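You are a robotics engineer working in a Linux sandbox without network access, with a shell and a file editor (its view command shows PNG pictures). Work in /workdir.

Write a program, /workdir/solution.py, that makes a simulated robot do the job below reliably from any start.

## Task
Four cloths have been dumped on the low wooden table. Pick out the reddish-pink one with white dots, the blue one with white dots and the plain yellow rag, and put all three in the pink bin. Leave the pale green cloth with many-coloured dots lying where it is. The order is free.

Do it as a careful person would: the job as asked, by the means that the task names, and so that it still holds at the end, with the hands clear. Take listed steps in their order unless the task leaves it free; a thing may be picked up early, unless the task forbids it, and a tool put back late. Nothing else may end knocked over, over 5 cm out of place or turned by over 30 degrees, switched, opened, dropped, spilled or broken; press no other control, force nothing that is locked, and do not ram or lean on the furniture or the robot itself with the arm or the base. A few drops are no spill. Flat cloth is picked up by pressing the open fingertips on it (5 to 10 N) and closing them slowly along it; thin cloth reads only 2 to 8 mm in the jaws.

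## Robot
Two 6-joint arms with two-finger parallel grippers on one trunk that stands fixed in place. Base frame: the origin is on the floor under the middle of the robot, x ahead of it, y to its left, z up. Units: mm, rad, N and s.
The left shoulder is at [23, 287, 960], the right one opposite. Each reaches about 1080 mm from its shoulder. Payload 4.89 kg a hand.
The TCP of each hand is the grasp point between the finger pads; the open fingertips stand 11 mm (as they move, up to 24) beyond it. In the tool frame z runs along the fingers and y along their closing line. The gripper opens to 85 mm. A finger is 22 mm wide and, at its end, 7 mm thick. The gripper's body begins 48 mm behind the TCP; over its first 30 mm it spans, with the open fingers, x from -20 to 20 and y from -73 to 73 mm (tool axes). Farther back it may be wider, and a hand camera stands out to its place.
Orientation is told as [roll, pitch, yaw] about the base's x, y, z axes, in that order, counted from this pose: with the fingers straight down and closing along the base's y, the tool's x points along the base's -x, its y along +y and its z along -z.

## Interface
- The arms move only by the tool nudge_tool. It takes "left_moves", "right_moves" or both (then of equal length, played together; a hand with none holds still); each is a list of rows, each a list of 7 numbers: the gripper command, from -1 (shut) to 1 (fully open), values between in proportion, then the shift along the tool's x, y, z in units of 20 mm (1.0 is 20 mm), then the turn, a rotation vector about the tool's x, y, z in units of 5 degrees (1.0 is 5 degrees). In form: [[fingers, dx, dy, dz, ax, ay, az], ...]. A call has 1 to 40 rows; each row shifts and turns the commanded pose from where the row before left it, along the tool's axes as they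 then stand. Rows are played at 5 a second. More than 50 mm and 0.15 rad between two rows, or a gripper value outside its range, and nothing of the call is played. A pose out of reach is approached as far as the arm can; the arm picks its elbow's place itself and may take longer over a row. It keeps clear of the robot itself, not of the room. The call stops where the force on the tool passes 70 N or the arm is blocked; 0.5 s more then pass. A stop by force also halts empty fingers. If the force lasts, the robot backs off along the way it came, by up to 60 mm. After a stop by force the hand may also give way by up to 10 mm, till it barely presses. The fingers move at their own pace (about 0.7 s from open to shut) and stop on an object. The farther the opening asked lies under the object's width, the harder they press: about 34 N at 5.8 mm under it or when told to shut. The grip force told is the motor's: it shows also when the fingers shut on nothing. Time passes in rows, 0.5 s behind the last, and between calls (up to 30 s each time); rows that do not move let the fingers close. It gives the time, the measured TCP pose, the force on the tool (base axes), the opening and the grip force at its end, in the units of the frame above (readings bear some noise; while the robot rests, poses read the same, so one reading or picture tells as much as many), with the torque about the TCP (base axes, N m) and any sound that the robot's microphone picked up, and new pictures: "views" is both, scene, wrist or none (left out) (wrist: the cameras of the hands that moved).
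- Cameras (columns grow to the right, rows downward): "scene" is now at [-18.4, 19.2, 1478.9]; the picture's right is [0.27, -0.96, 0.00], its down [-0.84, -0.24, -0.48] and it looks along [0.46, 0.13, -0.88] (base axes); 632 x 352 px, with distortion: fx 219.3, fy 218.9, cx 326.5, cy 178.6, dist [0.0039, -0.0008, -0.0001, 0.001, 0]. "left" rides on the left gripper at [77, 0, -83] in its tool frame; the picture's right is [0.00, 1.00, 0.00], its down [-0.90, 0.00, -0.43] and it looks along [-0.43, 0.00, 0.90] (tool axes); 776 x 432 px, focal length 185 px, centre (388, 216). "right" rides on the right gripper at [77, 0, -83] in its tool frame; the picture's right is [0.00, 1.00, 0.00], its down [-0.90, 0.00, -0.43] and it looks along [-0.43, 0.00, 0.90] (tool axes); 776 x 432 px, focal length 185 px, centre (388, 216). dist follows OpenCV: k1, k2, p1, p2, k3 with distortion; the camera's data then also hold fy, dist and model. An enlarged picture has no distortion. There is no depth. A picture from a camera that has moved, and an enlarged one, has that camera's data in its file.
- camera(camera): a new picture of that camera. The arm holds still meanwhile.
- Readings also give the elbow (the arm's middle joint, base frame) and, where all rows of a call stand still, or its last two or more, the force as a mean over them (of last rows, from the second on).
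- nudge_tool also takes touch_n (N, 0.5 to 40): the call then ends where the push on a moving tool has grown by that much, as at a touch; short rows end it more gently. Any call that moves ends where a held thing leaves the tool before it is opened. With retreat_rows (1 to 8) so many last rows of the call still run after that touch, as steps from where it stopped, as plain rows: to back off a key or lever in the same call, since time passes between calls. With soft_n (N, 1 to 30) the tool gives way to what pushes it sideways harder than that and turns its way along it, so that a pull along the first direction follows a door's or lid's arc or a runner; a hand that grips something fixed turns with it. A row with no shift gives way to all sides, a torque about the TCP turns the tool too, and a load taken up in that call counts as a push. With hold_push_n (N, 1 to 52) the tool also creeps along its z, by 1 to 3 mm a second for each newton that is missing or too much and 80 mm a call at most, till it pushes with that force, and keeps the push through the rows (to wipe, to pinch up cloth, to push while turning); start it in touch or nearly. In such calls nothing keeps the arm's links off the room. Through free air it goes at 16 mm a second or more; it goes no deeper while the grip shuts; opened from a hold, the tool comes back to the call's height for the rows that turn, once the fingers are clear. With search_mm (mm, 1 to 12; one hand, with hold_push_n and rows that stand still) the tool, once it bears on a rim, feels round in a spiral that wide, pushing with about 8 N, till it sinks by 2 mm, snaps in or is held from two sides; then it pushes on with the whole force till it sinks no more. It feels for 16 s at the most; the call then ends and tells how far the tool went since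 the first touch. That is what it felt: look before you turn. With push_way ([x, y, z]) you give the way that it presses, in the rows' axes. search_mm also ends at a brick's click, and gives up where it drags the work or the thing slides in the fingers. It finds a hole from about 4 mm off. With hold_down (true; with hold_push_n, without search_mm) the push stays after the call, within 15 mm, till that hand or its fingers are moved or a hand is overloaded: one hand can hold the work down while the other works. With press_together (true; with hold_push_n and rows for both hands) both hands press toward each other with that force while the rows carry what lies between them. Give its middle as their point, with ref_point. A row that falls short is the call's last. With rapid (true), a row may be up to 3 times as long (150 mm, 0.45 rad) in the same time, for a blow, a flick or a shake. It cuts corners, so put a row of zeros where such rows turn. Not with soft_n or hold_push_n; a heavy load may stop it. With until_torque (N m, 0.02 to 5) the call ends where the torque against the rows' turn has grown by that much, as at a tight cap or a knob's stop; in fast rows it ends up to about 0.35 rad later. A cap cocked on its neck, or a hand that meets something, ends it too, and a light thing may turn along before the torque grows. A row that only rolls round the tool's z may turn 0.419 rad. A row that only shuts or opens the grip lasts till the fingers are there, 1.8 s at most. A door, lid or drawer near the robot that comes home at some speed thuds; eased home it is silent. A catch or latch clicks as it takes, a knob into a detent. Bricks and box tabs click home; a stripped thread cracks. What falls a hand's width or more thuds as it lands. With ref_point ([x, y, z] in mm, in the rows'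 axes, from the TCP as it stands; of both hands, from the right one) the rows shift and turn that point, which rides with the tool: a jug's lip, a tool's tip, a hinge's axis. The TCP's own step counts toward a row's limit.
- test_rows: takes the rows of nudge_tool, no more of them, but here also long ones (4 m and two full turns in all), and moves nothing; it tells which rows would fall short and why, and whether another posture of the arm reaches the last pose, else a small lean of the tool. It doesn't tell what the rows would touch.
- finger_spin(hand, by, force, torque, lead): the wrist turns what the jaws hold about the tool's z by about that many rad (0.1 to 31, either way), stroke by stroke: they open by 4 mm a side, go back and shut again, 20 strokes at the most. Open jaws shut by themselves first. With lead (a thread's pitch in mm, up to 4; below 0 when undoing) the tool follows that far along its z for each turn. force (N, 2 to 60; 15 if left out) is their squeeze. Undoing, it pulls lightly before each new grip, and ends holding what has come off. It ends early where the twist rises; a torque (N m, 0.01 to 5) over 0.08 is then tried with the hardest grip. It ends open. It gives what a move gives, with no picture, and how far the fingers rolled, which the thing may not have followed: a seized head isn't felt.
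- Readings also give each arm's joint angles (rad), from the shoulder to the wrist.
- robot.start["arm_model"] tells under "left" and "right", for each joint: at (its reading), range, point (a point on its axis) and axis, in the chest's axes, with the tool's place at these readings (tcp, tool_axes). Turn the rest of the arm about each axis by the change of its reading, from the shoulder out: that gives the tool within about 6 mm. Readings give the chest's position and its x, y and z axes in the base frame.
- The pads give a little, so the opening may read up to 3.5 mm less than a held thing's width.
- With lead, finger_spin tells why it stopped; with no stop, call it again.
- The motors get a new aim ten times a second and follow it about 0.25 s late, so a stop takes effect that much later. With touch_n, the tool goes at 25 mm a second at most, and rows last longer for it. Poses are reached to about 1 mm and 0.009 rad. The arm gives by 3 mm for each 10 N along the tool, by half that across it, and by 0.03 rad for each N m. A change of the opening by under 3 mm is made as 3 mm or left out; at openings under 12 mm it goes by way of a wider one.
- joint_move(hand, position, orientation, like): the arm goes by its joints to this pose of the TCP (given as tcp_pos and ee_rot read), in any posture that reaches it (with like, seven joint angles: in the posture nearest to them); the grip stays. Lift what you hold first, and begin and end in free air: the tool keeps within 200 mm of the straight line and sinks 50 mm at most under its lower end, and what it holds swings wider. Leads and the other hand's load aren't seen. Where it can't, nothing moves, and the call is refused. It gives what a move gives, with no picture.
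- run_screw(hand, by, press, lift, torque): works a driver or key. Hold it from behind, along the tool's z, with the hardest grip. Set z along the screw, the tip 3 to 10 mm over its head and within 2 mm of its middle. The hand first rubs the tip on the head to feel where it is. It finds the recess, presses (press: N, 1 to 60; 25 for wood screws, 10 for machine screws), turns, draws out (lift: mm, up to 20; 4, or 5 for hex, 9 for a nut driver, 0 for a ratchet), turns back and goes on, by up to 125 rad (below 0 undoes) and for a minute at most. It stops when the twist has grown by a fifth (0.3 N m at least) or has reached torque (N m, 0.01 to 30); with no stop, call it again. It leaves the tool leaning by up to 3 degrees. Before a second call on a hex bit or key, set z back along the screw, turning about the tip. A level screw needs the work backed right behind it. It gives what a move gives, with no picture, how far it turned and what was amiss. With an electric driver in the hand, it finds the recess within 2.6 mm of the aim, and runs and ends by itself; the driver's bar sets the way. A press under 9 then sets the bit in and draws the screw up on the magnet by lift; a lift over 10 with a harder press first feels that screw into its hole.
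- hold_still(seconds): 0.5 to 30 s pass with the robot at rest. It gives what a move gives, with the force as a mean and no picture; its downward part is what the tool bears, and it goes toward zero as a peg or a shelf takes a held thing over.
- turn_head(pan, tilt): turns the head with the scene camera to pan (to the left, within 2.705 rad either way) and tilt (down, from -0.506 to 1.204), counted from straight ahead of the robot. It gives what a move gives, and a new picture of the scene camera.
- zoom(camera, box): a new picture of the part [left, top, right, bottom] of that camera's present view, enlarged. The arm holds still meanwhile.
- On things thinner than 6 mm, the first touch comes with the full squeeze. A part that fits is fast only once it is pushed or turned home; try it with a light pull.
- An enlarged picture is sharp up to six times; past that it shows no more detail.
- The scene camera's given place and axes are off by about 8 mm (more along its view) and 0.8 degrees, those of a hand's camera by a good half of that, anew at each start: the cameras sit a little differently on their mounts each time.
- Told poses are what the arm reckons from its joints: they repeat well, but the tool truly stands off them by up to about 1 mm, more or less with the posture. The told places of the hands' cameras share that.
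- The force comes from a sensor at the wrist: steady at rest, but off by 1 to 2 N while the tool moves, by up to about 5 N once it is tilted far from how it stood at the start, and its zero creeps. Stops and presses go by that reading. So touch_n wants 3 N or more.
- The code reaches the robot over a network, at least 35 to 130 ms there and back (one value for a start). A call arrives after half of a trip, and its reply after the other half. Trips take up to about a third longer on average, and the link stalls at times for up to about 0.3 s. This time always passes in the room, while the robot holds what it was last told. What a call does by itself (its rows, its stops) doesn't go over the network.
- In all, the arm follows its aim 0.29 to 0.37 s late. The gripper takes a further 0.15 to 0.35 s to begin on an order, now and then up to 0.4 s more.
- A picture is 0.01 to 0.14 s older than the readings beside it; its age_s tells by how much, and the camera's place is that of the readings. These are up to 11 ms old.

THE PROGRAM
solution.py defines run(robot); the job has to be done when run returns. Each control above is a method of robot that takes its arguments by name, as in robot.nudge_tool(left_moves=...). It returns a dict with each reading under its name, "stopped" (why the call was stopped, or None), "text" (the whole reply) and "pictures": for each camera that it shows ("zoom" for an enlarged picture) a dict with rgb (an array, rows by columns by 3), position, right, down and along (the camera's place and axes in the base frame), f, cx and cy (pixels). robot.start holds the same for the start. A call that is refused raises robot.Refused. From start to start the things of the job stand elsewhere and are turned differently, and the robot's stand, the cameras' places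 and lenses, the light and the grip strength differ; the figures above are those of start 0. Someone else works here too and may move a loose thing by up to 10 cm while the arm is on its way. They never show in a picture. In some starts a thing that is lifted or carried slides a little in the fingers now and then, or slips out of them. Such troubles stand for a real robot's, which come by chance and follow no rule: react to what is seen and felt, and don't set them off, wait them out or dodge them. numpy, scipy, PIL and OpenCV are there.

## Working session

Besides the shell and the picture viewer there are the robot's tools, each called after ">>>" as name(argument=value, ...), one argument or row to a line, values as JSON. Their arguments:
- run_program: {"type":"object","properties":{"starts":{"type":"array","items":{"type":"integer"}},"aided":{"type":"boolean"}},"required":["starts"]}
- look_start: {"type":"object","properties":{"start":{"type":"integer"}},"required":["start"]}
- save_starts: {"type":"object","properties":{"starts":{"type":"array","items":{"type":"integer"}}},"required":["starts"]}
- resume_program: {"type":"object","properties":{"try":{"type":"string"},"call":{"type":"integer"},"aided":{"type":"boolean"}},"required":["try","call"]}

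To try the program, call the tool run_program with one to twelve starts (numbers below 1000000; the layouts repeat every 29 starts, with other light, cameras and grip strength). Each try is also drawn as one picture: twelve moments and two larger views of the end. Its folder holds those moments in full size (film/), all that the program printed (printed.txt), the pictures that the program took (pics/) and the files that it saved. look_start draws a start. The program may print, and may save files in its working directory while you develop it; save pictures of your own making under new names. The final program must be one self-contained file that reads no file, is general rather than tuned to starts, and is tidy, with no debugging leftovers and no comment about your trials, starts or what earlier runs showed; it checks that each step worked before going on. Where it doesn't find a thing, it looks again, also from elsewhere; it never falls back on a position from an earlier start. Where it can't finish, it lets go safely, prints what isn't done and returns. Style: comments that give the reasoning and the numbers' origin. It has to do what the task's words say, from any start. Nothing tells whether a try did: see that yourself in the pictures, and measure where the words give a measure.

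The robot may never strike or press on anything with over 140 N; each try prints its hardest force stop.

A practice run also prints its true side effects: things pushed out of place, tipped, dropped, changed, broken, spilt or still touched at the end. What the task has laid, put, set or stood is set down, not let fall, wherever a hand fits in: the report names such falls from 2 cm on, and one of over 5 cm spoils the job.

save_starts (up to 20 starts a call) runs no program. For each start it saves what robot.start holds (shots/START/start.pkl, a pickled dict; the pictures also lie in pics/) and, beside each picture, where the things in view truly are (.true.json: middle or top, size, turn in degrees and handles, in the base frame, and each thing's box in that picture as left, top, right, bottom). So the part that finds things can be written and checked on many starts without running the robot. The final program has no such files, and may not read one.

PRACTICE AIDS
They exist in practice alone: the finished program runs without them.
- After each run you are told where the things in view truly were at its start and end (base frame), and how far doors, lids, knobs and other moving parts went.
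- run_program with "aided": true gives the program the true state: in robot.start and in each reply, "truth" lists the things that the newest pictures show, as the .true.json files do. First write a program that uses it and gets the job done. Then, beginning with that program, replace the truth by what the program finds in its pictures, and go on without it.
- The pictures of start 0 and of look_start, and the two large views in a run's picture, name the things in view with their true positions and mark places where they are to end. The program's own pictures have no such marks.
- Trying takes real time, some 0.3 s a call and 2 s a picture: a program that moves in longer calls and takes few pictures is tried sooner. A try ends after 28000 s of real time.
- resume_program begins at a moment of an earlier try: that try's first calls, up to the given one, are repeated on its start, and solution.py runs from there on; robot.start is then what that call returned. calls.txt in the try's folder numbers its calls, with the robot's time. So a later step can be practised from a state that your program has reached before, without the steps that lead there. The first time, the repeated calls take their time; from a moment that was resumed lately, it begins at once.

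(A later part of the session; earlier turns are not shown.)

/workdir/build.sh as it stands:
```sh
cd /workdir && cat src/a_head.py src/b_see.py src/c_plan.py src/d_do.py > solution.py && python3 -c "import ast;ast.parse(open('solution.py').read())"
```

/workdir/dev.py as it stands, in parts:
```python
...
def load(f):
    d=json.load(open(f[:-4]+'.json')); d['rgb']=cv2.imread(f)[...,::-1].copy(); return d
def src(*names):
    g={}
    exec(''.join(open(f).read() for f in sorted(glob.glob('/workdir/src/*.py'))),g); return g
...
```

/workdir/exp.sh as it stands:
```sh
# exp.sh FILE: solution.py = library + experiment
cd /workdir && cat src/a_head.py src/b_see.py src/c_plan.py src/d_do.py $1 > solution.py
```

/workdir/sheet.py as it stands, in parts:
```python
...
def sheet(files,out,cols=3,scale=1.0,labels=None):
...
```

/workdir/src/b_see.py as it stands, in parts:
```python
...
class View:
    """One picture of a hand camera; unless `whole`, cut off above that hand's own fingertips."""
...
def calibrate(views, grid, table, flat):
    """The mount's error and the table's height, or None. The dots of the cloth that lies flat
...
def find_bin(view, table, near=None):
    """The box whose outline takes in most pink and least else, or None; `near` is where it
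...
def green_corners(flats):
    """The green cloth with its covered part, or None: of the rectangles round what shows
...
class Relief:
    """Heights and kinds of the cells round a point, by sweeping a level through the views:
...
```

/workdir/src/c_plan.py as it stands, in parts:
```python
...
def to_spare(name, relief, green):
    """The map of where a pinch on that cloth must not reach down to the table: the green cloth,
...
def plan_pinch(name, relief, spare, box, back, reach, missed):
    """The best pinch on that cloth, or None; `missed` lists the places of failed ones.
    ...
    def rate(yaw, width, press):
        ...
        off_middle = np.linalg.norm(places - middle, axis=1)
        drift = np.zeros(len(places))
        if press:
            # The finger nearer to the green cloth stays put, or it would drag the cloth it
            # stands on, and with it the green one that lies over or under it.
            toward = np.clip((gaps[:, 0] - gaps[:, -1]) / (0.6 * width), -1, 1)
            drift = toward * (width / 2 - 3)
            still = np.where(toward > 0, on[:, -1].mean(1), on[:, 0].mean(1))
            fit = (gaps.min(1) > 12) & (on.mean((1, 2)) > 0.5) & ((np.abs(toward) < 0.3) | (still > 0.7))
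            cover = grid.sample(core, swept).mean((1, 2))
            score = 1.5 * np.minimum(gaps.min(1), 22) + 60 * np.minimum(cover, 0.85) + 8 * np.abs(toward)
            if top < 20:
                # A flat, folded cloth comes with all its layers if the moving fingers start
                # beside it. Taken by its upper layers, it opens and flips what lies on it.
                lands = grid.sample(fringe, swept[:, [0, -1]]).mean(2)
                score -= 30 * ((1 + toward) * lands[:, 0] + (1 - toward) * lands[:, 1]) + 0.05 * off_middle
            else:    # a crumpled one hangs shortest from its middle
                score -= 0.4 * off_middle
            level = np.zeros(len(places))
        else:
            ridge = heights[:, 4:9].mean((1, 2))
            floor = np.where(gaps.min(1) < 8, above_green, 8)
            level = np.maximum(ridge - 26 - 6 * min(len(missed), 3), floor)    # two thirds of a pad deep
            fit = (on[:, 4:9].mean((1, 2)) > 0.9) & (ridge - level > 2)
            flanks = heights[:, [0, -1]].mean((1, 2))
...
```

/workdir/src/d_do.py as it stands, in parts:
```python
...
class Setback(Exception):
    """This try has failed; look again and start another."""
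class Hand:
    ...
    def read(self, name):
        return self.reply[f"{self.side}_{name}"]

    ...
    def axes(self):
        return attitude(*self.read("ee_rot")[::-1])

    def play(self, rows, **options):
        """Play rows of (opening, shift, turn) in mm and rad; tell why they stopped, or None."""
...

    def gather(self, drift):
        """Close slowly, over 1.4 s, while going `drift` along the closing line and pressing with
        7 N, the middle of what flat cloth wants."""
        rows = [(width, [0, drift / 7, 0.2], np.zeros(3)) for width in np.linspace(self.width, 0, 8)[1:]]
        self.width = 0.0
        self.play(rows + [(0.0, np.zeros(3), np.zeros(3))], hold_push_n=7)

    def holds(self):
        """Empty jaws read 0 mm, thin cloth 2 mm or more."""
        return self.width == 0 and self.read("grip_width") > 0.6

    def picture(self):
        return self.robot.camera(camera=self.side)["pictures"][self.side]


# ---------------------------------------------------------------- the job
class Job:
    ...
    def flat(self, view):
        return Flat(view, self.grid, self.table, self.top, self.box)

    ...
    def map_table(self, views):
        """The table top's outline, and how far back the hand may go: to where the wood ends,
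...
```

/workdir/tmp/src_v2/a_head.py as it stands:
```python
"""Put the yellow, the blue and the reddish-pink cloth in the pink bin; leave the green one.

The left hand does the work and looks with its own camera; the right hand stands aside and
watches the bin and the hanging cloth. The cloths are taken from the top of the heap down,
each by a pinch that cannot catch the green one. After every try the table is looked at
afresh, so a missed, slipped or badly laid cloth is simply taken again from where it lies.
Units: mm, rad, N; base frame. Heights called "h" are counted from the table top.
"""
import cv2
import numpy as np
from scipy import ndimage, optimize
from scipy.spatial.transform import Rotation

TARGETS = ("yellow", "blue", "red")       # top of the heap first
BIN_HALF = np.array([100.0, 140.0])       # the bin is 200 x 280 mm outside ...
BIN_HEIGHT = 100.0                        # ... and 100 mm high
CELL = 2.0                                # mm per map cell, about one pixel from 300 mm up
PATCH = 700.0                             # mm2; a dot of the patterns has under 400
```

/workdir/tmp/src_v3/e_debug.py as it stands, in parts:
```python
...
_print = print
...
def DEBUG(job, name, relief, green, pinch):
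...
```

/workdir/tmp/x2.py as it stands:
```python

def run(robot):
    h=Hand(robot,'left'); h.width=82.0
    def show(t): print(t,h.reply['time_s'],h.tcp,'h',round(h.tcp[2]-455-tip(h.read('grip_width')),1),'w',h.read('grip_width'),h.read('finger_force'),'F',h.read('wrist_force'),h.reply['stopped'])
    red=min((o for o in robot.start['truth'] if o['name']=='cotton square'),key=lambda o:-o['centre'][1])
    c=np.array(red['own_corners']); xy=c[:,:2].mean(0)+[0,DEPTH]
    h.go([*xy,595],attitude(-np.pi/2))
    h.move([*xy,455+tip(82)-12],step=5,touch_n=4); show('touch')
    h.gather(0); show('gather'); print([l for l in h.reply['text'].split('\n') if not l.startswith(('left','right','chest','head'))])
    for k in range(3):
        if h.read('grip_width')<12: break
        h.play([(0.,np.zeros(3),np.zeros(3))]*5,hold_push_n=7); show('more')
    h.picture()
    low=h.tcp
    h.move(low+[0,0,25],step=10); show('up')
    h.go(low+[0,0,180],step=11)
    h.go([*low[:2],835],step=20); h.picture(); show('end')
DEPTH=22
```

>>> resume_program(
  try="014_start21",
  call=109,
  aided=true,
)

```text
start 21: the program ran to its end; ended at 148 s after 8 calls; force stops 0; side effects: fabric is still touched; picture: runs/020_start21/film.png
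truly, at the start (base frame, mm): cotton square middle [620.0, 350.0, 458.0], its own corners [[629.0, 242.0, 456.0], [634.0, 247.0, 458.0], [630.0, 249.0, 459.0], [625.0, 249.0, 462.0]], 27% lying open; keep bin middle [638.0, -17.0, 505.0], turned -105.0 degrees; cotton square middle [724.0, 310.0, 471.0], its own corners [[624.0, 410.0, 461.0], [624.0, 214.0, 456.0], [817.0, 290.0, 456.0], [792.0, 415.0, 456.0]], 42% lying open; cleaning rag middle [669.0, 352.0, 491.0], its own corners [[594.0, 426.0, 468.0], [618.0, 290.0, 460.0], [733.0, 290.0, 491.0], [733.0, 432.0, 457.0]], 46% lying open; framed picture middle [981.0, 385.0, 872.0], turned -90.0 degrees; painting cloth middle [668.0, 428.0, 458.0], its own corners [[783.0, 538.0, 456.0], [565.0, 543.0, 456.0], [558.0, 324.0, 462.0], [775.0, 318.0, 456.0]], 100% lying open
truly, at the end (base frame, mm): cotton square middle [634.0, 300.0, 757.0], its own corners [[634.0, 250.0, 819.0], [629.0, 254.0, 824.0], [628.0, 257.0, 826.0], [628.0, 258.0, 830.0]], 9% lying open; keep bin middle [638.0, -17.0, 505.0], turned -105.0 degrees; cotton square middle [627.0, 6.0, 489.0], its own corners [[604.0, 66.0, 462.0], [628.0, -71.0, 466.0], [699.0, -49.0, 464.0], [689.0, -6.0, 488.0]], 19% lying open; cleaning rag middle [652.0, -9.0, 467.0], its own corners [[640.0, 9.0, 459.0], [560.0, 2.0, 459.0], [636.0, -95.0, 459.0], [725.0, 52.0, 462.0]], 40% lying open; framed picture middle [981.0, 385.0, 872.0], turned -90.0 degrees; painting cloth middle [668.0, 426.0, 456.0], its own corners [[781.0, 538.0, 456.0], [563.0, 542.0, 456.0], [559.0, 322.0, 457.0], [777.0, 318.0, 456.0]], 100% lying open
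touch 130.9 [630.6 268.9 467.4] h 0.2 w 82.1 0.1 F [0.0, -0.2, 0.9] stopped in row 29 (left hand): the force on the tool changed by as much as was asked; the commanded pose now lies on the row's line, as far along as the tool got
gather 139.6 [630.2 268.4 479.4] h -0.6 w 6.5 12.6 F [-1.3, 0.4, 6.2] None
['time_s: 139.6']
up 141.0 [629.9 268.4 501.7] h 21.7 w 6.5 13.1 F [0.2, 0.1, -0.7] None
end 148.1 [630.3 268.4 834.8] h 354.8 w 6.5 13.2 F [0.1, 0.0, 0.1] None
```

```bash
cd /workdir && cat runs/019_start21/calls.txt | tail -16 | tr '\n' ';'; sed -i "s/show('touch')/show('touch'); h.picture()/" tmp/x2.py && sh exp.sh tmp/x2.py; grep -h "shut" runs/01[123]*/log.txt | awk -F"'w'," '{print $2}' | cut -d, -f1-3 | tr -d "'" | tr '\n' ';'
```

```text
109 120.1 s camera;110 125.5 s nudge_tool;111 131.8 s nudge_tool;112 131.9 s camera;113 133.4 s nudge_tool;114 135.3 s nudge_tool;115 137.2 s nudge_tool;116 137.3 s camera;117 138.9 s nudge_tool;118 139.0 s camera;119 140.7 s nudge_tool;120 140.8 s camera;121 142.5 s nudge_tool;122 142.6 s camera;123 144.2 s nudge_tool;124 144.3 s camera; 2.5, 4.9, ; 7.6, 15.8, ; 4.3, 34.0, ; 2.1, 31.7, ; 4.4, 31.6, ; 4.4, 8.3, ; 10.5, 29.6, ; 2.4, 7.6, ; 4.4, 31.6, ; 4.4, 9.8, ; 2.4, 3.5, ; 3.5, 9.9, ; 7.2, 12.7, ; 1.9, 24.5, ; 3.1, 23.9, ; 4.3, 24.9, ; 2.0, 21.4, ; 6.4, 13.7, ; 4.4, 21.5, ; 2.2, 25.0, ; 8.6, 3.1, ; 6.1, 10.4, ; 2.0, 39.7, ; 4.4, 25.8, ; 4.8, 23.9, ; 1.9, 28.6, ; 4.7, 28.8, ; 6.5, 17.8, ; 2.1, 28.4, ; 6.9, 14.5, ; 3.9, 28.6, ; 2.4, 5.7, ; 4.8, 24.4, ; 7.6, 22.3, ; 1.9, 33.6, ; 6.0, 11.7, ; 4.1, 33.9, ; 1.9, 31.3, ; 9.3, 30.6, ; 2.1, 31.7, ; 5.2, 7.5, ; 6.1, 19.2, ; 2.0, 31.2, ; 4.8, 21.0, ; 7.1, 23.5, ; 2.4, 3.2, ; 5.6, 12.8, ; 5.6, 15.9, ; 2.1, 30.9, ; 5.1, 20.3, ; 6.9, 16.1, ; 2.4, 4.0, ; 6.8, 11.1, ; 5.9, 12.6, ; 4.4, 22.1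, ; 2.2, 24.4, ; 5.0, 7.2, ; 4.3, 24.9, ; 2.2, 24.9, ; 2.0, 39.6, ; 6.5, 12.7, ; 4.8, 39.8, ; 5.4, 5.5, ; 2.1, 28.7, ; 5.3, 7.1, ; 3.9, 10.9, ; 8.7, 17.5, ; 2.0, 35.9, ; 5.6, 7.4, ; 3.6, 35.5, ; 4.4, 8.4, ; 4.0, 35.3, ; 7.9, 28.2, ; 1.9, 33.8, ; 4.3, 8.5, ; 7.2, 21.5, ; 1.9, 30.2, ; 2.8, 30.6, ; 4.0, 31.4, ; 4.3, 4.5, ; 2.3, 6.0, ; 6.7, 15.3, ; 5.2, 23.5, ; 2.1, 30.9, ; 6.3, 12.3, ; 7.2, 13.6, ; 12.9, 28.1, ; 2.4, 3.8, ; 8.8, 9.3, ; 5.9, 9.8, ; 6.4, 7.5, ; 2.2, 24.7, ; 4.0, 8.2, ; 1.4, 1.3, ; 4.7, 6.5, ; 2.1, 28.3, ; 6.9, 19.0, ; 6.0, 17.5, ; 0.0, 23.2, ; 8.7, 25.6, ; 2.0, 21.5, ; 3.6, 33.8, ; 4.0, 33.5, ; 1.9, 33.5, ; 4.8, 5.7, ; 4.1, 33.3, ;
```

>>> resume_program(
  try="014_start21",
  call=109,
  aided=true,
)

```text
start 21: the program ran to its end; ended at 145 s after 10 calls; force stops 0; side effects: fabric is still touched; picture: runs/021_start21/film.png
truly, at the start (base frame, mm): cotton square middle [620.0, 350.0, 458.0], its own corners [[629.0, 242.0, 456.0], [634.0, 247.0, 458.0], [630.0, 249.0, 459.0], [625.0, 249.0, 462.0]], 27% lying open; keep bin middle [638.0, -17.0, 505.0], turned -105.0 degrees; cotton square middle [724.0, 310.0, 471.0], its own corners [[624.0, 410.0, 461.0], [624.0, 214.0, 456.0], [817.0, 290.0, 456.0], [792.0, 415.0, 456.0]], 42% lying open; cleaning rag middle [669.0, 352.0, 491.0], its own corners [[594.0, 426.0, 468.0], [618.0, 290.0, 460.0], [733.0, 290.0, 491.0], [733.0, 432.0, 457.0]], 46% lying open; framed picture middle [981.0, 385.0, 872.0], turned -90.0 degrees; painting cloth middle [668.0, 428.0, 458.0], its own corners [[783.0, 538.0, 456.0], [565.0, 543.0, 456.0], [558.0, 324.0, 462.0], [775.0, 318.0, 456.0]], 100% lying open
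truly, at the end (base frame, mm): cotton square middle [626.0, 298.0, 756.0], its own corners [[633.0, 248.0, 816.0], [631.0, 256.0, 825.0], [629.0, 257.0, 825.0], [631.0, 262.0, 842.0]], 9% lying open; keep bin middle [638.0, -17.0, 505.0], turned -105.0 degrees; cotton square middle [627.0, 6.0, 489.0], its own corners [[604.0, 66.0, 462.0], [628.0, -71.0, 466.0], [699.0, -49.0, 464.0], [689.0, -6.0, 488.0]], 19% lying open; cleaning rag middle [652.0, -9.0, 467.0], its own corners [[640.0, 9.0, 459.0], [560.0, 2.0, 459.0], [636.0, -95.0, 459.0], [725.0, 52.0, 462.0]], 40% lying open; framed picture middle [981.0, 385.0, 872.0], turned -90.0 degrees; painting cloth middle [668.0, 426.0, 456.0], its own corners [[781.0, 537.0, 456.0], [564.0, 541.0, 456.0], [559.0, 321.0, 457.0], [776.0, 317.0, 456.0]], 100% lying open
touch 131.0 [630.6 268.1 467.2] h 0.0 w 82.1 0.3 F [0.6, -0.1, 2.1] stopped in row 29 (left hand): the force on the tool changed by as much as was asked; the commanded pose now lies on the row's line, as far along as the tool got
gather 133.2 [629.4 268.4 474. ] h -0.2 w 60.0 2.4 F [-1.6, 0.0, 9.4] stopped in row 2 (left hand): the held thing left the tool; the commanded pose is now the measured one
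['time_s: 133.2', 'stopped in row 2 (left hand): the held thing left the tool; the commanded pose is now the measured one']
more 136.6 [630.1 268.3 479.3] h -0.6 w 5.1 20.4 F [-1.5, 0.4, 6.5] None
up 138.0 [629.4 268.3 501.5] h 21.6 w 5.1 19.9 F [0.0, 0.3, -0.1] None
end 145.0 [629.8 267.5 833.8] h 353.9 w 5.1 20.5 F [-0.3, 0.4, -0.4] None
```

```bash
cd /workdir && python3 - <<'E'
def edit(p,pairs):
    s=open(p).read()
    for a,b in pairs:
        assert s.count(a)==1,(a,s.count(a)); s=s.replace(a,b)
    open(p,'w').write(s)
edit('src/c_plan.py',[
('''(on.mean((1, 2)) > 0.5) &''','''(on.mean((1, 2)) > 0.4) &'''),
('''                # A flat, folded cloth comes with all its layers if the moving fingers start
                # beside it. Taken by its upper layers, it opens and flips what lies on it.
''','''                # Taken by its upper layers, a flat, folded cloth opens and flips what lies on it.
                # It comes with all of them if the moving fingers start beside it, and most surely
                # if both stand on the table, across a corner.
'''),
('''                score -= 30 * ((1 + toward) * lands[:, 0] + (1 - toward) * lands[:, 1]) + 0.05 * off_middle
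''','''                moving = (1 + toward) * lands[:, 0] + (1 - toward) * lands[:, 1]
                score -= 30 * moving + 25 * lands.max(1) + 0.05 * off_middle
'''),
])
s=open('src/d_do.py').read()
a=s.index('    def gather(self, drift):'); b=s.index('    def holds(self):')
s=s[:a]+'''    def gather(self, drift):
        """Close slowly, 10 mm a row, while going `drift` along the closing line and pressing with
        7 N, the middle of what flat cloth wants. Tips that stick and slip on the table end the
        call as if something had left them, so it is taken up again from there."""
        line, start, self.width = self.axes[:, 1], self.tcp, 0.0
        for _ in range(6):
            opening = self.read("grip_width")
            widths = np.linspace(opening, 0, 2 + int(opening / 10))[1:]
            shift = [0, (drift - (self.tcp - start) @ line) / len(widths), 0.2]
            rows = [(width, shift, np.zeros(3)) for width in widths]
            if not self.play(rows + [(0.0, np.zeros(3), np.zeros(3))], hold_push_n=7):
                return
        raise Setback("the jaws did not shut")

'''+s[b:]
open('src/d_do.py','w').write(s)
E
sh build.sh
cat > t19.py <<'E'
# replay the red picks of recorded runs through the planner
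from dev import *
from sheet import sheet
import os,sys,re
G=src(); exec(open('tmp/e_debug.py').read(),G); globals().update(G)
os.system('rm -f tmp/plan* tmp/log.txt')
for run_ in sys.argv[1:]:
    r=f'/workdir/runs/{run_}'
    L=[load(f) for f in sorted(glob.glob(r+'/pics/*left.png'))]
    st=pickle.load(open(f'/workdir/shots/1/start.pkl','rb'))
    class Rb: start=st
    j=Job(Rb); j.table=455.
    k=[i for i in range(len(L)) if abs(L[i]['along'][1])>0.1][0]
    V=[View(p) for p in L[k-1:k+3]]; j.map_table(V)
    j.mount,j.table=calibrate(V[2:]+V[:2],j.grid,455.,j.flat(V[2]).masks['green'])
    i=[i for i in range(7,len(L)-2) if all(abs(L[q]['position'][2]-765)<12 for q in (i,i+1,i+2))][-1]
    j.box=find_bin(View(L[i-2],j.mount),j.table) or find_bin(View(L[i-1],j.mount),j.table)
    spot=np.array(L[i+2]['position'][:2])+[70,0]
    fl=[j.flat(View(p,j.mount)) for p in L[i:i+3]]
    Rl=Relief(fl,spot,j.box); sp=to_spare('red',Rl,green_corners(fl))
    p=plan_pinch('red',Rl,sp,j.box,j.back,j.reach,[])
    os.chdir('/workdir/tmp')
    if p: DEBUG(j,'red',Rl,sp,p); _print(run_,np.round(p.xy),round(np.degrees(p.yaw)),p.width,p.level,round(p.drift),np.round(j.box.centre),round(np.degrees(j.box.yaw)),round(j.back))
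    else: _print(run_,'none')
os.chdir('/workdir')
sheet([cv2.imread(f)[40:300,60:400] for f in sorted(glob.glob('tmp/plan*'))],'v/a.jpg',5,0.8)
E
python3 t19.py 014_start20 014_start21 014_start22 014_start23 014_start24 014_start25 014_start27 014_start28 014_start1041 011_start42 011_start11 011_start12 011_start2 011_start3 011_start16
```

```text
014_start20 [679. 365.] -90 82.0 None 2 [592. -91.] 180 972
014_start21 [626. 265.] -90 82.0 None 2 [638. -16.] 74 926
014_start22 [673. 319.] -90 82.0 None 5 [762. -56.] 47 968
014_start23 [676. 313.] -90 82.0 None 2 [817. -70.] 102 971
014_start24 [726. 316.] -90 82.0 None 2 [824. -53.] 74 1024
014_start25 [623. 314.] -90 82.0 None 2 [600.  36.] -9 921
014_start27 [680. 314.] -90 82.0 None 2 [683. -43.] 137 966
014_start28 [727. 315.] -90 82.0 None 2 [719.  61.] 18 1019
014_start1041 [725. 365.] -90 82.0 None 2 [847. 178.] 194 1025
011_start42 [685. 332.] -90 82.0 None 2 [768. 166.] 84 975
011_start11 [665. 308.] -45 68.0 None 31 [828. 135.] 188 968
011_start12 [676. 365.] -90 82.0 None 2 [679. 141.] 57 973
011_start2 [722. 313.] -90 82.0 None 2 [842.  88.] 25 1031
011_start3 [727. 266.] -90 82.0 None 2 [763.   4.] -23 1011
011_start16 [676. 314.] -90 82.0 None 2 [799. -81.] -46 975
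```

View /workdir/v/a.jpg

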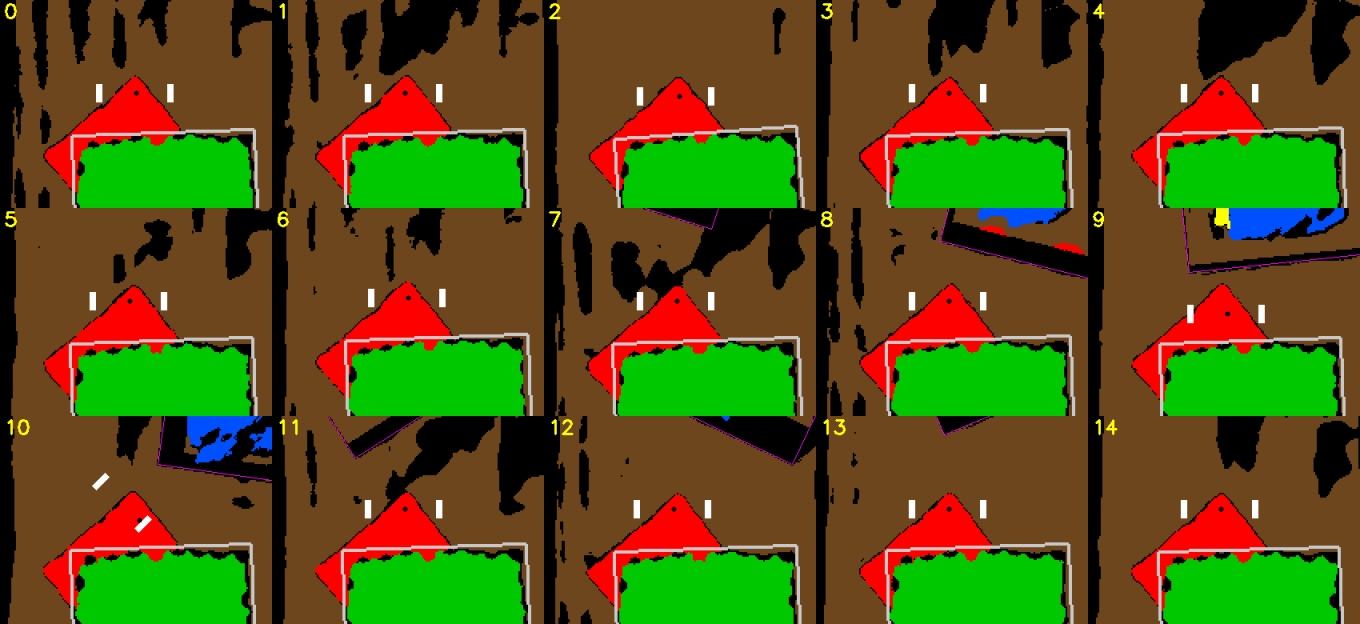

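>>> run_program(
  starts=[26,132,142,153,150,156,129,128,21,110],
)

```text
start 26: the program ran to its end; ended at 166 s after 144 calls; force stops 0; side effects: none; picture: runs/022_start26/film.png
truly, at the start (base frame, mm): cotton square middle [720.0, 450.0, 458.0], its own corners [[729.0, 342.0, 456.0], [734.0, 347.0, 458.0], [730.0, 349.0, 459.0], [725.0, 349.0, 462.0]], 27% lying open; keep bin middle [847.0, 179.0, 505.0], turned -166.0 degrees; cotton square middle [824.0, 410.0, 471.0], its own corners [[723.0, 510.0, 461.0], [724.0, 314.0, 456.0], [910.0, 392.0, 456.0], [892.0, 515.0, 456.0]], 41% lying open; cleaning rag middle [769.0, 452.0, 490.0], its own corners [[693.0, 525.0, 466.0], [721.0, 389.0, 460.0], [834.0, 390.0, 491.0], [832.0, 530.0, 457.0]], 45% lying open
truly, at the end (base frame, mm): cotton square middle [853.0, 216.0, 498.0], its own corners [[764.0, 152.0, 489.0], [845.0, 152.0, 509.0], [847.0, 154.0, 512.0], [848.0, 155.0, 516.0]], 20% lying open; keep bin middle [847.0, 179.0, 505.0], turned -166.0 degrees; cotton square middle [827.0, 195.0, 479.0], its own corners [[822.0, 271.0, 459.0], [848.0, 136.0, 485.0], [843.0, 156.0, 475.0], [904.0, 253.0, 459.0]], 23% lying open; framed picture middle [1081.0, 485.0, 872.0], turned -90.0 degrees; painting cloth middle [769.0, 525.0, 456.0], its own corners [[881.0, 638.0, 456.0], [663.0, 638.0, 456.0], [662.0, 418.0, 457.0], [880.0, 418.0, 456.0]], 100% lying open
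Done: the three cloths are in the bin.

start 132: the program ran to its end; ended at 167 s after 141 calls; force stops 0; side effects: none; picture: runs/022_start132/film.png
truly, at the start (base frame, mm): cotton square middle [670.0, 400.0, 458.0], its own corners [[679.0, 292.0, 456.0], [684.0, 297.0, 458.0], [680.0, 299.0, 459.0], [675.0, 299.0, 462.0]], 27% lying open; keep bin middle [803.0, -82.0, 505.0], turned -47.0 degrees; cotton square middle [774.0, 360.0, 471.0], its own corners [[674.0, 460.0, 461.0], [674.0, 264.0, 456.0], [867.0, 340.0, 456.0], [842.0, 465.0, 456.0]], 42% lying open; cleaning rag middle [719.0, 402.0, 491.0], its own corners [[644.0, 476.0, 468.0], [668.0, 340.0, 460.0], [783.0, 340.0, 491.0], [783.0, 482.0, 457.0]], 46% lying open
truly, at the end (base frame, mm): cotton square middle [790.0, -140.0, 495.0], its own corners [[806.0, -74.0, 502.0], [802.0, -79.0, 506.0], [807.0, -80.0, 510.0], [815.0, -81.0, 523.0]], 11% lying open; keep bin middle [803.0, -82.0, 505.0], turned -47.0 degrees; cotton square middle [782.0, -100.0, 479.0], its own corners [[748.0, -82.0, 486.0], [843.0, -126.0, 459.0], [901.0, -68.0, 459.0], [808.0, -29.0, 463.0]], 23% lying open; cleaning rag middle [779.0, -97.0, 465.0], its own corners [[757.0, -148.0, 459.0], [811.0, -187.0, 466.0], [874.0, -45.0, 459.0], [763.0, -76.0, 459.0]], 40% lying open; framed picture middle [1031.0, 435.0, 872.0], turned -90.0 degrees; painting cloth middle [718.0, 475.0, 456.0], its own corners [[832.0, 586.0, 456.0], [614.0, 591.0, 456.0], [608.0, 371.0, 457.0], [826.0, 366.0, 456.0]], 100% lying open
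Done: the three cloths are in the bin.

start 142: the program ran to its end; ended at 164 s after 138 calls; force stops 0; side effects: none; picture: runs/022_start142/film.png
truly, at the start (base frame, mm): cotton square middle [720.0, 450.0, 458.0], its own corners [[729.0, 342.0, 456.0], [734.0, 347.0, 458.0], [730.0, 349.0, 459.0], [725.0, 349.0, 462.0]], 27% lying open; keep bin middle [847.0, 179.0, 505.0], turned -166.0 degrees; cotton square middle [824.0, 410.0, 471.0], its own corners [[723.0, 510.0, 461.0], [724.0, 314.0, 456.0], [910.0, 392.0, 456.0], [892.0, 515.0, 456.0]], 41% lying open; cleaning rag middle [769.0, 452.0, 490.0], its own corners [[693.0, 525.0, 466.0], [721.0, 389.0, 460.0], [834.0, 390.0, 491.0], [832.0, 530.0, 457.0]], 45% lying open
truly, at the end (base frame, mm): cotton square middle [839.0, 218.0, 496.0], its own corners [[852.0, 159.0, 509.0], [852.0, 162.0, 515.0], [846.0, 163.0, 521.0], [849.0, 170.0, 540.0]], 12% lying open; keep bin middle [847.0, 179.0, 505.0], turned -166.0 degrees; cotton square middle [844.0, 200.0, 477.0], its own corners [[780.0, 203.0, 460.0], [832.0, 129.0, 469.0], [866.0, 137.0, 492.0], [937.0, 214.0, 459.0]], 26% lying open; cleaning rag middle [857.0, 157.0, 466.0], its own corners [[851.0, 185.0, 459.0], [829.0, 242.0, 459.0], [808.0, 111.0, 459.0], [909.0, 166.0, 463.0]], 36% lying open; framed picture middle [1081.0, 485.0, 872.0], turned -90.0 degrees; painting cloth middle [768.0, 526.0, 456.0], its own corners [[882.0, 638.0, 456.0], [664.0, 642.0, 456.0], [659.0, 422.0, 457.0], [876.0, 418.0, 456.0]], 100% lying open
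Done: the three cloths are in the bin.

start 153: the program ran to its end; ended at 170 s after 141 calls; force stops 0; side effects: none; picture: runs/022_start153/film.png
truly, at the start (base frame, mm): cotton square middle [670.0, 400.0, 458.0], its own corners [[679.0, 292.0, 456.0], [684.0, 297.0, 458.0], [680.0, 299.0, 459.0], [675.0, 299.0, 462.0]], 27% lying open; keep bin middle [846.0, -102.0, 505.0], turned -148.0 degrees; cotton square middle [774.0, 360.0, 471.0], its own corners [[674.0, 460.0, 461.0], [674.0, 264.0, 456.0], [867.0, 340.0, 456.0], [842.0, 465.0, 456.0]], 42% lying open; cleaning rag middle [719.0, 402.0, 491.0], its own corners [[644.0, 476.0, 468.0], [668.0, 340.0, 460.0], [783.0, 340.0, 491.0], [783.0, 482.0, 457.0]], 46% lying open
truly, at the end (base frame, mm): cotton square middle [822.0, -174.0, 484.0], its own corners [[888.0, -181.0, 468.0], [880.0, -186.0, 471.0], [883.0, -195.0, 476.0], [880.0, -224.0, 482.0]], 12% lying open; keep bin middle [846.0, -102.0, 505.0], turned -148.0 degrees; cotton square middle [809.0, -102.0, 483.0], its own corners [[793.0, -89.0, 477.0], [864.0, -173.0, 459.0], [878.0, -39.0, 459.0], [837.0, -32.0, 459.0]], 19% lying open; cleaning rag middle [805.0, -95.0, 468.0], its own corners [[782.0, -154.0, 459.0], [840.0, -141.0, 459.0], [880.0, -111.0, 459.0], [789.0, -78.0, 459.0]], 28% lying open; framed picture middle [1031.0, 435.0, 872.0], turned -90.0 degrees; painting cloth middle [718.0, 477.0, 456.0], its own corners [[832.0, 587.0, 456.0], [614.0, 593.0, 456.0], [608.0, 373.0, 457.0], [825.0, 367.0, 456.0]], 100% lying open
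Done: the three cloths are in the bin.

start 150: the program ran to its end; ended at 166 s after 141 calls; force stops 0; side effects: none; picture: runs/022_start150/film.png
truly, at the start (base frame, mm): cotton square middle [670.0, 450.0, 458.0], its own corners [[679.0, 342.0, 456.0], [684.0, 347.0, 458.0], [680.0, 349.0, 459.0], [675.0, 349.0, 462.0]], 27% lying open; keep bin middle [796.0, -67.0, 505.0], turned -89.0 degrees; cotton square middle [774.0, 410.0, 471.0], its own corners [[673.0, 511.0, 461.0], [674.0, 314.0, 456.0], [867.0, 391.0, 456.0], [842.0, 515.0, 456.0]], 42% lying open; cleaning rag middle [719.0, 452.0, 491.0], its own corners [[644.0, 526.0, 468.0], [668.0, 391.0, 460.0], [783.0, 390.0, 491.0], [783.0, 532.0, 457.0]], 46% lying open; framed picture middle [1031.0, 485.0, 872.0], turned -90.0 degrees; painting cloth middle [718.0, 528.0, 458.0], its own corners [[832.0, 638.0, 456.0], [615.0, 643.0, 456.0], [608.0, 425.0, 462.0], [824.0, 419.0, 456.0]], 100% lying open
truly, at the end (base frame, mm): cotton square middle [844.0, -64.0, 489.0], its own corners [[796.0, -92.0, 499.0], [791.0, -82.0, 500.0], [788.0, -78.0, 509.0], [786.0, -84.0, 517.0]], 12% lying open; keep bin middle [796.0, -67.0, 505.0], turned -89.0 degrees; cotton square middle [783.0, -69.0, 484.0], its own corners [[776.0, -28.0, 472.0], [785.0, -140.0, 459.0], [826.0, -132.0, 460.0], [848.0, -36.0, 459.0]], 20% lying open; cleaning rag middle [773.0, -49.0, 466.0], its own corners [[707.0, -85.0, 459.0], [768.0, -118.0, 459.0], [850.0, -105.0, 459.0], [764.0, -65.0, 459.0]], 34% lying open; framed picture middle [1031.0, 485.0, 872.0], turned -90.0 degrees; painting cloth middle [717.0, 527.0, 456.0], its own corners [[832.0, 636.0, 456.0], [614.0, 644.0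, 456.0], [606.0, 424.0, 457.0], [823.0, 416.0, 456.0]], 100% lying open
Done: the three cloths are in the bin.

start 156: the program ran to its end; ended at 170 s after 144 calls; force stops 0; side effects: none; picture: runs/022_start156/film.png
truly, at the start (base frame, mm): cotton square middle [670.0, 400.0, 458.0], its own corners [[679.0, 292.0, 456.0], [684.0, 297.0, 458.0], [680.0, 299.0, 459.0], [675.0, 299.0, 461.0]], 27% lying open; keep bin middle [828.0, 134.0, 505.0], turned -173.0 degrees; cotton square middle [774.0, 360.0, 471.0], its own corners [[674.0, 460.0, 461.0], [674.0, 264.0, 456.0], [861.0, 340.0, 456.0], [842.0, 465.0, 456.0]], 41% lying open; cleaning rag middle [720.0, 404.0, 490.0], its own corners [[641.0, 472.0, 465.0], [669.0, 341.0, 460.0], [781.0, 339.0, 489.0], [783.0, 481.0, 457.0]], 44% lying open; painting cloth middle [718.0, 478.0, 458.0], its own corners [[832.0, 588.0, 456.0], [615.0, 593.0, 456.0], [609.0, 374.0, 462.0], [825.0, 369.0, 456.0]], 100% lying open; framed picture middle [1031.0, 435.0, 872.0], turned -90.0 degrees
truly, at the end (base frame, mm): cotton square middle [821.0, 178.0, 491.0], its own corners [[752.0, 104.0, 489.0], [818.0, 110.0, 519.0], [822.0, 110.0, 516.0], [819.0, 111.0, 522.0]], 20% lying open; keep bin middle [828.0, 134.0, 505.0], turned -173.0 degrees; cotton square middle [804.0, 134.0, 480.0], its own corners [[738.0, 165.0, 459.0], [769.0, 73.0, 459.0], [821.0, 133.0, 487.0], [774.0, 232.0, 459.0]], 20% lying open; framed picture middle [1031.0, 435.0, 872.0], turned -90.0 degrees; painting cloth middle [719.0, 474.0, 456.0], its own corners [[831.0, 588.0, 456.0], [613.0, 588.0, 456.0], [612.0, 368.0, 457.0], [830.0, 368.0, 456.0]], 100% lying open
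Done: the three cloths are in the bin.

start 129: the program ran to its end; ended at 179 s after 141 calls; force stops 0; side effects: none; picture: runs/022_start129/film.png
truly, at the start (base frame, mm): cotton square middle [670.0, 400.0, 458.0], its own corners [[679.0, 292.0, 456.0], [684.0, 297.0, 457.0], [680.0, 299.0, 459.0], [675.0, 299.0, 462.0]], 27% lying open; keep bin middle [769.0, 165.0, 505.0], turned -96.0 degrees; cotton square middle [774.0, 360.0, 471.0], its own corners [[674.0, 460.0, 461.0], [676.0, 278.0, 456.0], [867.0, 340.0, 456.0], [842.0, 465.0, 456.0]], 41% lying open; cleaning rag middle [719.0, 404.0, 490.0], its own corners [[646.0, 478.0, 464.0], [669.0, 340.0, 460.0], [780.0, 334.0, 487.0], [780.0, 483.0, 457.0]], 45% lying open; painting cloth middle [718.0, 478.0, 458.0], its own corners [[833.0, 588.0, 456.0], [615.0, 593.0, 456.0], [608.0, 374.0, 462.0], [825.0, 369.0, 456.0]], 100% lying open
truly, at the end (base frame, mm): cotton square middle [727.0, 142.0, 504.0], its own corners [[793.0, 179.0, 505.0], [796.0, 158.0, 507.0], [799.0, 159.0, 513.0], [799.0, 153.0, 523.0]], 15% lying open; keep bin middle [769.0, 165.0, 505.0], turned -96.0 degrees; cotton square middle [740.0, 150.0, 479.0], its own corners [[721.0, 100.0, 466.0], [800.0, 148.0, 466.0], [763.0, 139.0, 488.0], [691.0, 198.0, 467.0]], 17% lying open; cleaning rag middle [746.0, 159.0, 463.0], its own corners [[751.0, 117.0, 459.0], [667.0, 132.0, 461.0], [817.0, 120.0, 467.0], [778.0, 196.0, 460.0]], 35% lying open; framed picture middle [1031.0, 435.0, 872.0], turned -90.0 degrees; painting cloth middle [718.0, 475.0, 456.0], its own corners [[831.0, 588.0, 456.0], [613.0, 590.0, 456.0], [610.0, 370.0, 457.0], [827.0, 368.0, 456.0]], 100% lying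 open
Done: the three cloths are in the bin.

start 128: the program ran to its end; ended at 180 s after 141 calls; force stops 0; side effects: none; picture: runs/022_start128/film.png
truly, at the start (base frame, mm): cotton square middle [670.0, 450.0, 458.0], its own corners [[679.0, 342.0, 456.0], [684.0, 347.0, 458.0], [680.0, 349.0, 459.0], [675.0, 349.0, 462.0]], 27% lying open; keep bin middle [681.0, 141.0, 505.0], turned -123.0 degrees; cotton square middle [774.0, 410.0, 471.0], its own corners [[674.0, 510.0, 461.0], [674.0, 314.0, 456.0], [867.0, 390.0, 456.0], [842.0, 515.0, 456.0]], 42% lying open; cleaning rag middle [719.0, 452.0, 491.0], its own corners [[644.0, 526.0, 468.0], [668.0, 390.0, 460.0], [783.0, 390.0, 491.0], [783.0, 532.0, 457.0]], 46% lying open; painting cloth middle [718.0, 528.0, 458.0], its own corners [[833.0, 638.0, 456.0], [615.0, 643.0, 456.0], [608.0, 424.0, 462.0], [825.0, 418.0, 456.0]], 100% lying open
truly, at the end (base frame, mm): cotton square middle [671.0, 167.0, 501.0], its own corners [[702.0, 124.0, 499.0], [698.0, 119.0, 515.0], [693.0, 114.0, 517.0], [692.0, 110.0, 529.0]], 13% lying open; keep bin middle [681.0, 141.0, 505.0], turned -123.0 degrees; cotton square middle [666.0, 165.0, 476.0], its own corners [[704.0, 192.0, 459.0], [684.0, 66.0, 462.0], [741.0, 103.0, 459.0], [707.0, 143.0, 464.0]], 19% lying open; cleaning rag middle [653.0, 161.0, 464.0], its own corners [[601.0, 153.0, 459.0], [644.0, 91.0, 459.0], [693.0, 81.0, 461.0], [684.0, 191.0, 460.0]], 35% lying open; framed picture middle [1031.0, 485.0, 872.0], turned -90.0 degrees; painting cloth middle [718.0, 525.0, 456.0], its own corners [[831.0, 637.0, 456.0], [613.0, 640.0, 456.0], [610.0, 420.0, 457.0], [828.0, 417.0, 456.0]], 100% lying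 open
Done: the three cloths are in the bin.

start 21: the program ran to its end; ended at 162 s after 141 calls; force stops 0; side effects: none; picture: runs/022_start21/film.png
truly, at the start (base frame, mm): cotton square middle [620.0, 350.0, 458.0], its own corners [[629.0, 242.0, 456.0], [634.0, 247.0, 458.0], [630.0, 249.0, 459.0], [625.0, 249.0, 462.0]], 27% lying open; keep bin middle [638.0, -17.0, 505.0], turned -105.0 degrees; cotton square middle [724.0, 310.0, 471.0], its own corners [[624.0, 410.0, 461.0], [624.0, 214.0, 456.0], [817.0, 290.0, 456.0], [792.0, 415.0, 456.0]], 42% lying open; cleaning rag middle [669.0, 352.0, 491.0], its own corners [[594.0, 426.0, 468.0], [618.0, 290.0, 460.0], [733.0, 290.0, 491.0], [733.0, 432.0, 457.0]], 46% lying open; framed picture middle [981.0, 385.0, 872.0], turned -90.0 degrees; painting cloth middle [668.0, 428.0, 458.0], its own corners [[783.0, 538.0, 456.0], [565.0, 543.0, 456.0], [558.0, 324.0, 462.0], [775.0, 318.0, 456.0]], 100% lying open
truly, at the end (base frame, mm): cotton square middle [591.0, 7.0, 489.0], its own corners [[650.0, -11.0, 511.0], [648.0, -9.0, 512.0], [656.0, -30.0, 516.0], [655.0, -33.0, 520.0]], 17% lying open; keep bin middle [638.0, -17.0, 505.0], turned -105.0 degrees; cotton square middle [668.0, 1.0, 480.0], its own corners [[726.0, -2.0, 459.0], [576.0, 6.0, 467.0], [650.0, -27.0, 485.0], [726.0, -72.0, 459.0]], 21% lying open; cleaning rag middle [625.0, -9.0, 467.0], its own corners [[553.0, -26.0, 459.0], [597.0, -39.0, 462.0], [687.0, -47.0, 459.0], [676.0, 8.0, 459.0]], 26% lying open; framed picture middle [981.0, 385.0, 872.0], turned -90.0 degrees; painting cloth middle [669.0, 426.0, 456.0], its own corners [[782.0, 539.0, 456.0], [564.0, 541.0, 456.0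], [560.0, 321.0, 457.0], [777.0, 319.0, 456.0]], 100% lying open
Done: the three cloths are in the bin.

start 110: the program ran to its end; ended at 172 s after 141 calls; force stops 0; side effects: none; picture: runs/022_start110/film.png
truly, at the start (base frame, mm): cotton square middle [670.0, 400.0, 458.0], its own corners [[679.0, 292.0, 456.0], [684.0, 297.0, 458.0], [680.0, 299.0, 459.0], [675.0, 299.0, 462.0]], 27% lying open; keep bin middle [818.0, -70.0, 505.0], turned 102.0 degrees; cotton square middle [774.0, 360.0, 471.0], its own corners [[674.0, 460.0, 461.0], [674.0, 264.0, 456.0], [867.0, 340.0, 456.0], [842.0, 465.0, 456.0]], 42% lying open; cleaning rag middle [719.0, 402.0, 491.0], its own corners [[644.0, 476.0, 468.0], [668.0, 340.0, 460.0], [783.0, 340.0, 491.0], [783.0, 482.0, 457.0]], 46% lying open; framed picture middle [1031.0, 435.0, 872.0], turned -90.0 degrees; painting cloth middle [718.0, 478.0, 458.0], its own corners [[833.0, 588.0, 456.0], [615.0, 593.0, 456.0], [608.0, 374.0, 462.0], [825.0, 368.0, 456.0]], 100% lying open
truly, at the end (base frame, mm): cotton square middle [776.0, -92.0, 499.0], its own corners [[840.0, -78.0, 512.0], [838.0, -90.0, 512.0], [837.0, -99.0, 517.0], [839.0, -103.0, 526.0]], 13% lying open; keep bin middle [818.0, -70.0, 505.0], turned 102.0 degrees; cotton square middle [789.0, -81.0, 479.0], its own corners [[759.0, -68.0, 469.0], [853.0, -148.0, 459.0], [865.0, -43.0, 459.0], [858.0, -45.0, 460.0]], 20% lying open; cleaning rag middle [792.0, -71.0, 466.0], its own corners [[746.0, -108.0, 459.0], [808.0, -133.0, 459.0], [859.0, -120.0, 459.0], [795.0, -49.0, 459.0]], 32% lying open; framed picture middle [1031.0, 435.0, 872.0], turned -90.0 degrees; painting cloth middle [718.0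, 477.0, 456.0], its own corners [[832.0, 588.0, 456.0], [614.0, 593.0, 456.0], [608.0, 373.0, 457.0], [826.0, 368.0, 456.0]], 100% lying open
Done: the three cloths are in the bin.
```

```bash
cd /workdir && cat src/a_head.py src/b_see.py src/c_plan.py src/d_do.py | cmp - solution.py && echo "solution.py = src" && cp solution.py tmp/final_v2.py && cat > ends.py <<'E'
# last view over the bin and last view of the green cloth, for each try of a run
import glob,sys,cv2
from sheet import sheet
ims=[];lab=[]
for r in sorted(glob.glob(f'runs/{sys.argv[1]}_*')):
    fs=sorted(glob.glob(r+'/pics/*left.png'))
    a,b=[cv2.imread(f)[40:260,278:498] for f in fs[-2:]]
    ims.append(cv2.resize(cv2.hconcat([a,b]),None,fx=1.15,fy=1.15)); lab.append(r.split('start')[1])
sheet(ims,'v/a.jpg',3,1.0,lab)
E
python3 ends.py 022
```

```text
solution.py = src
```

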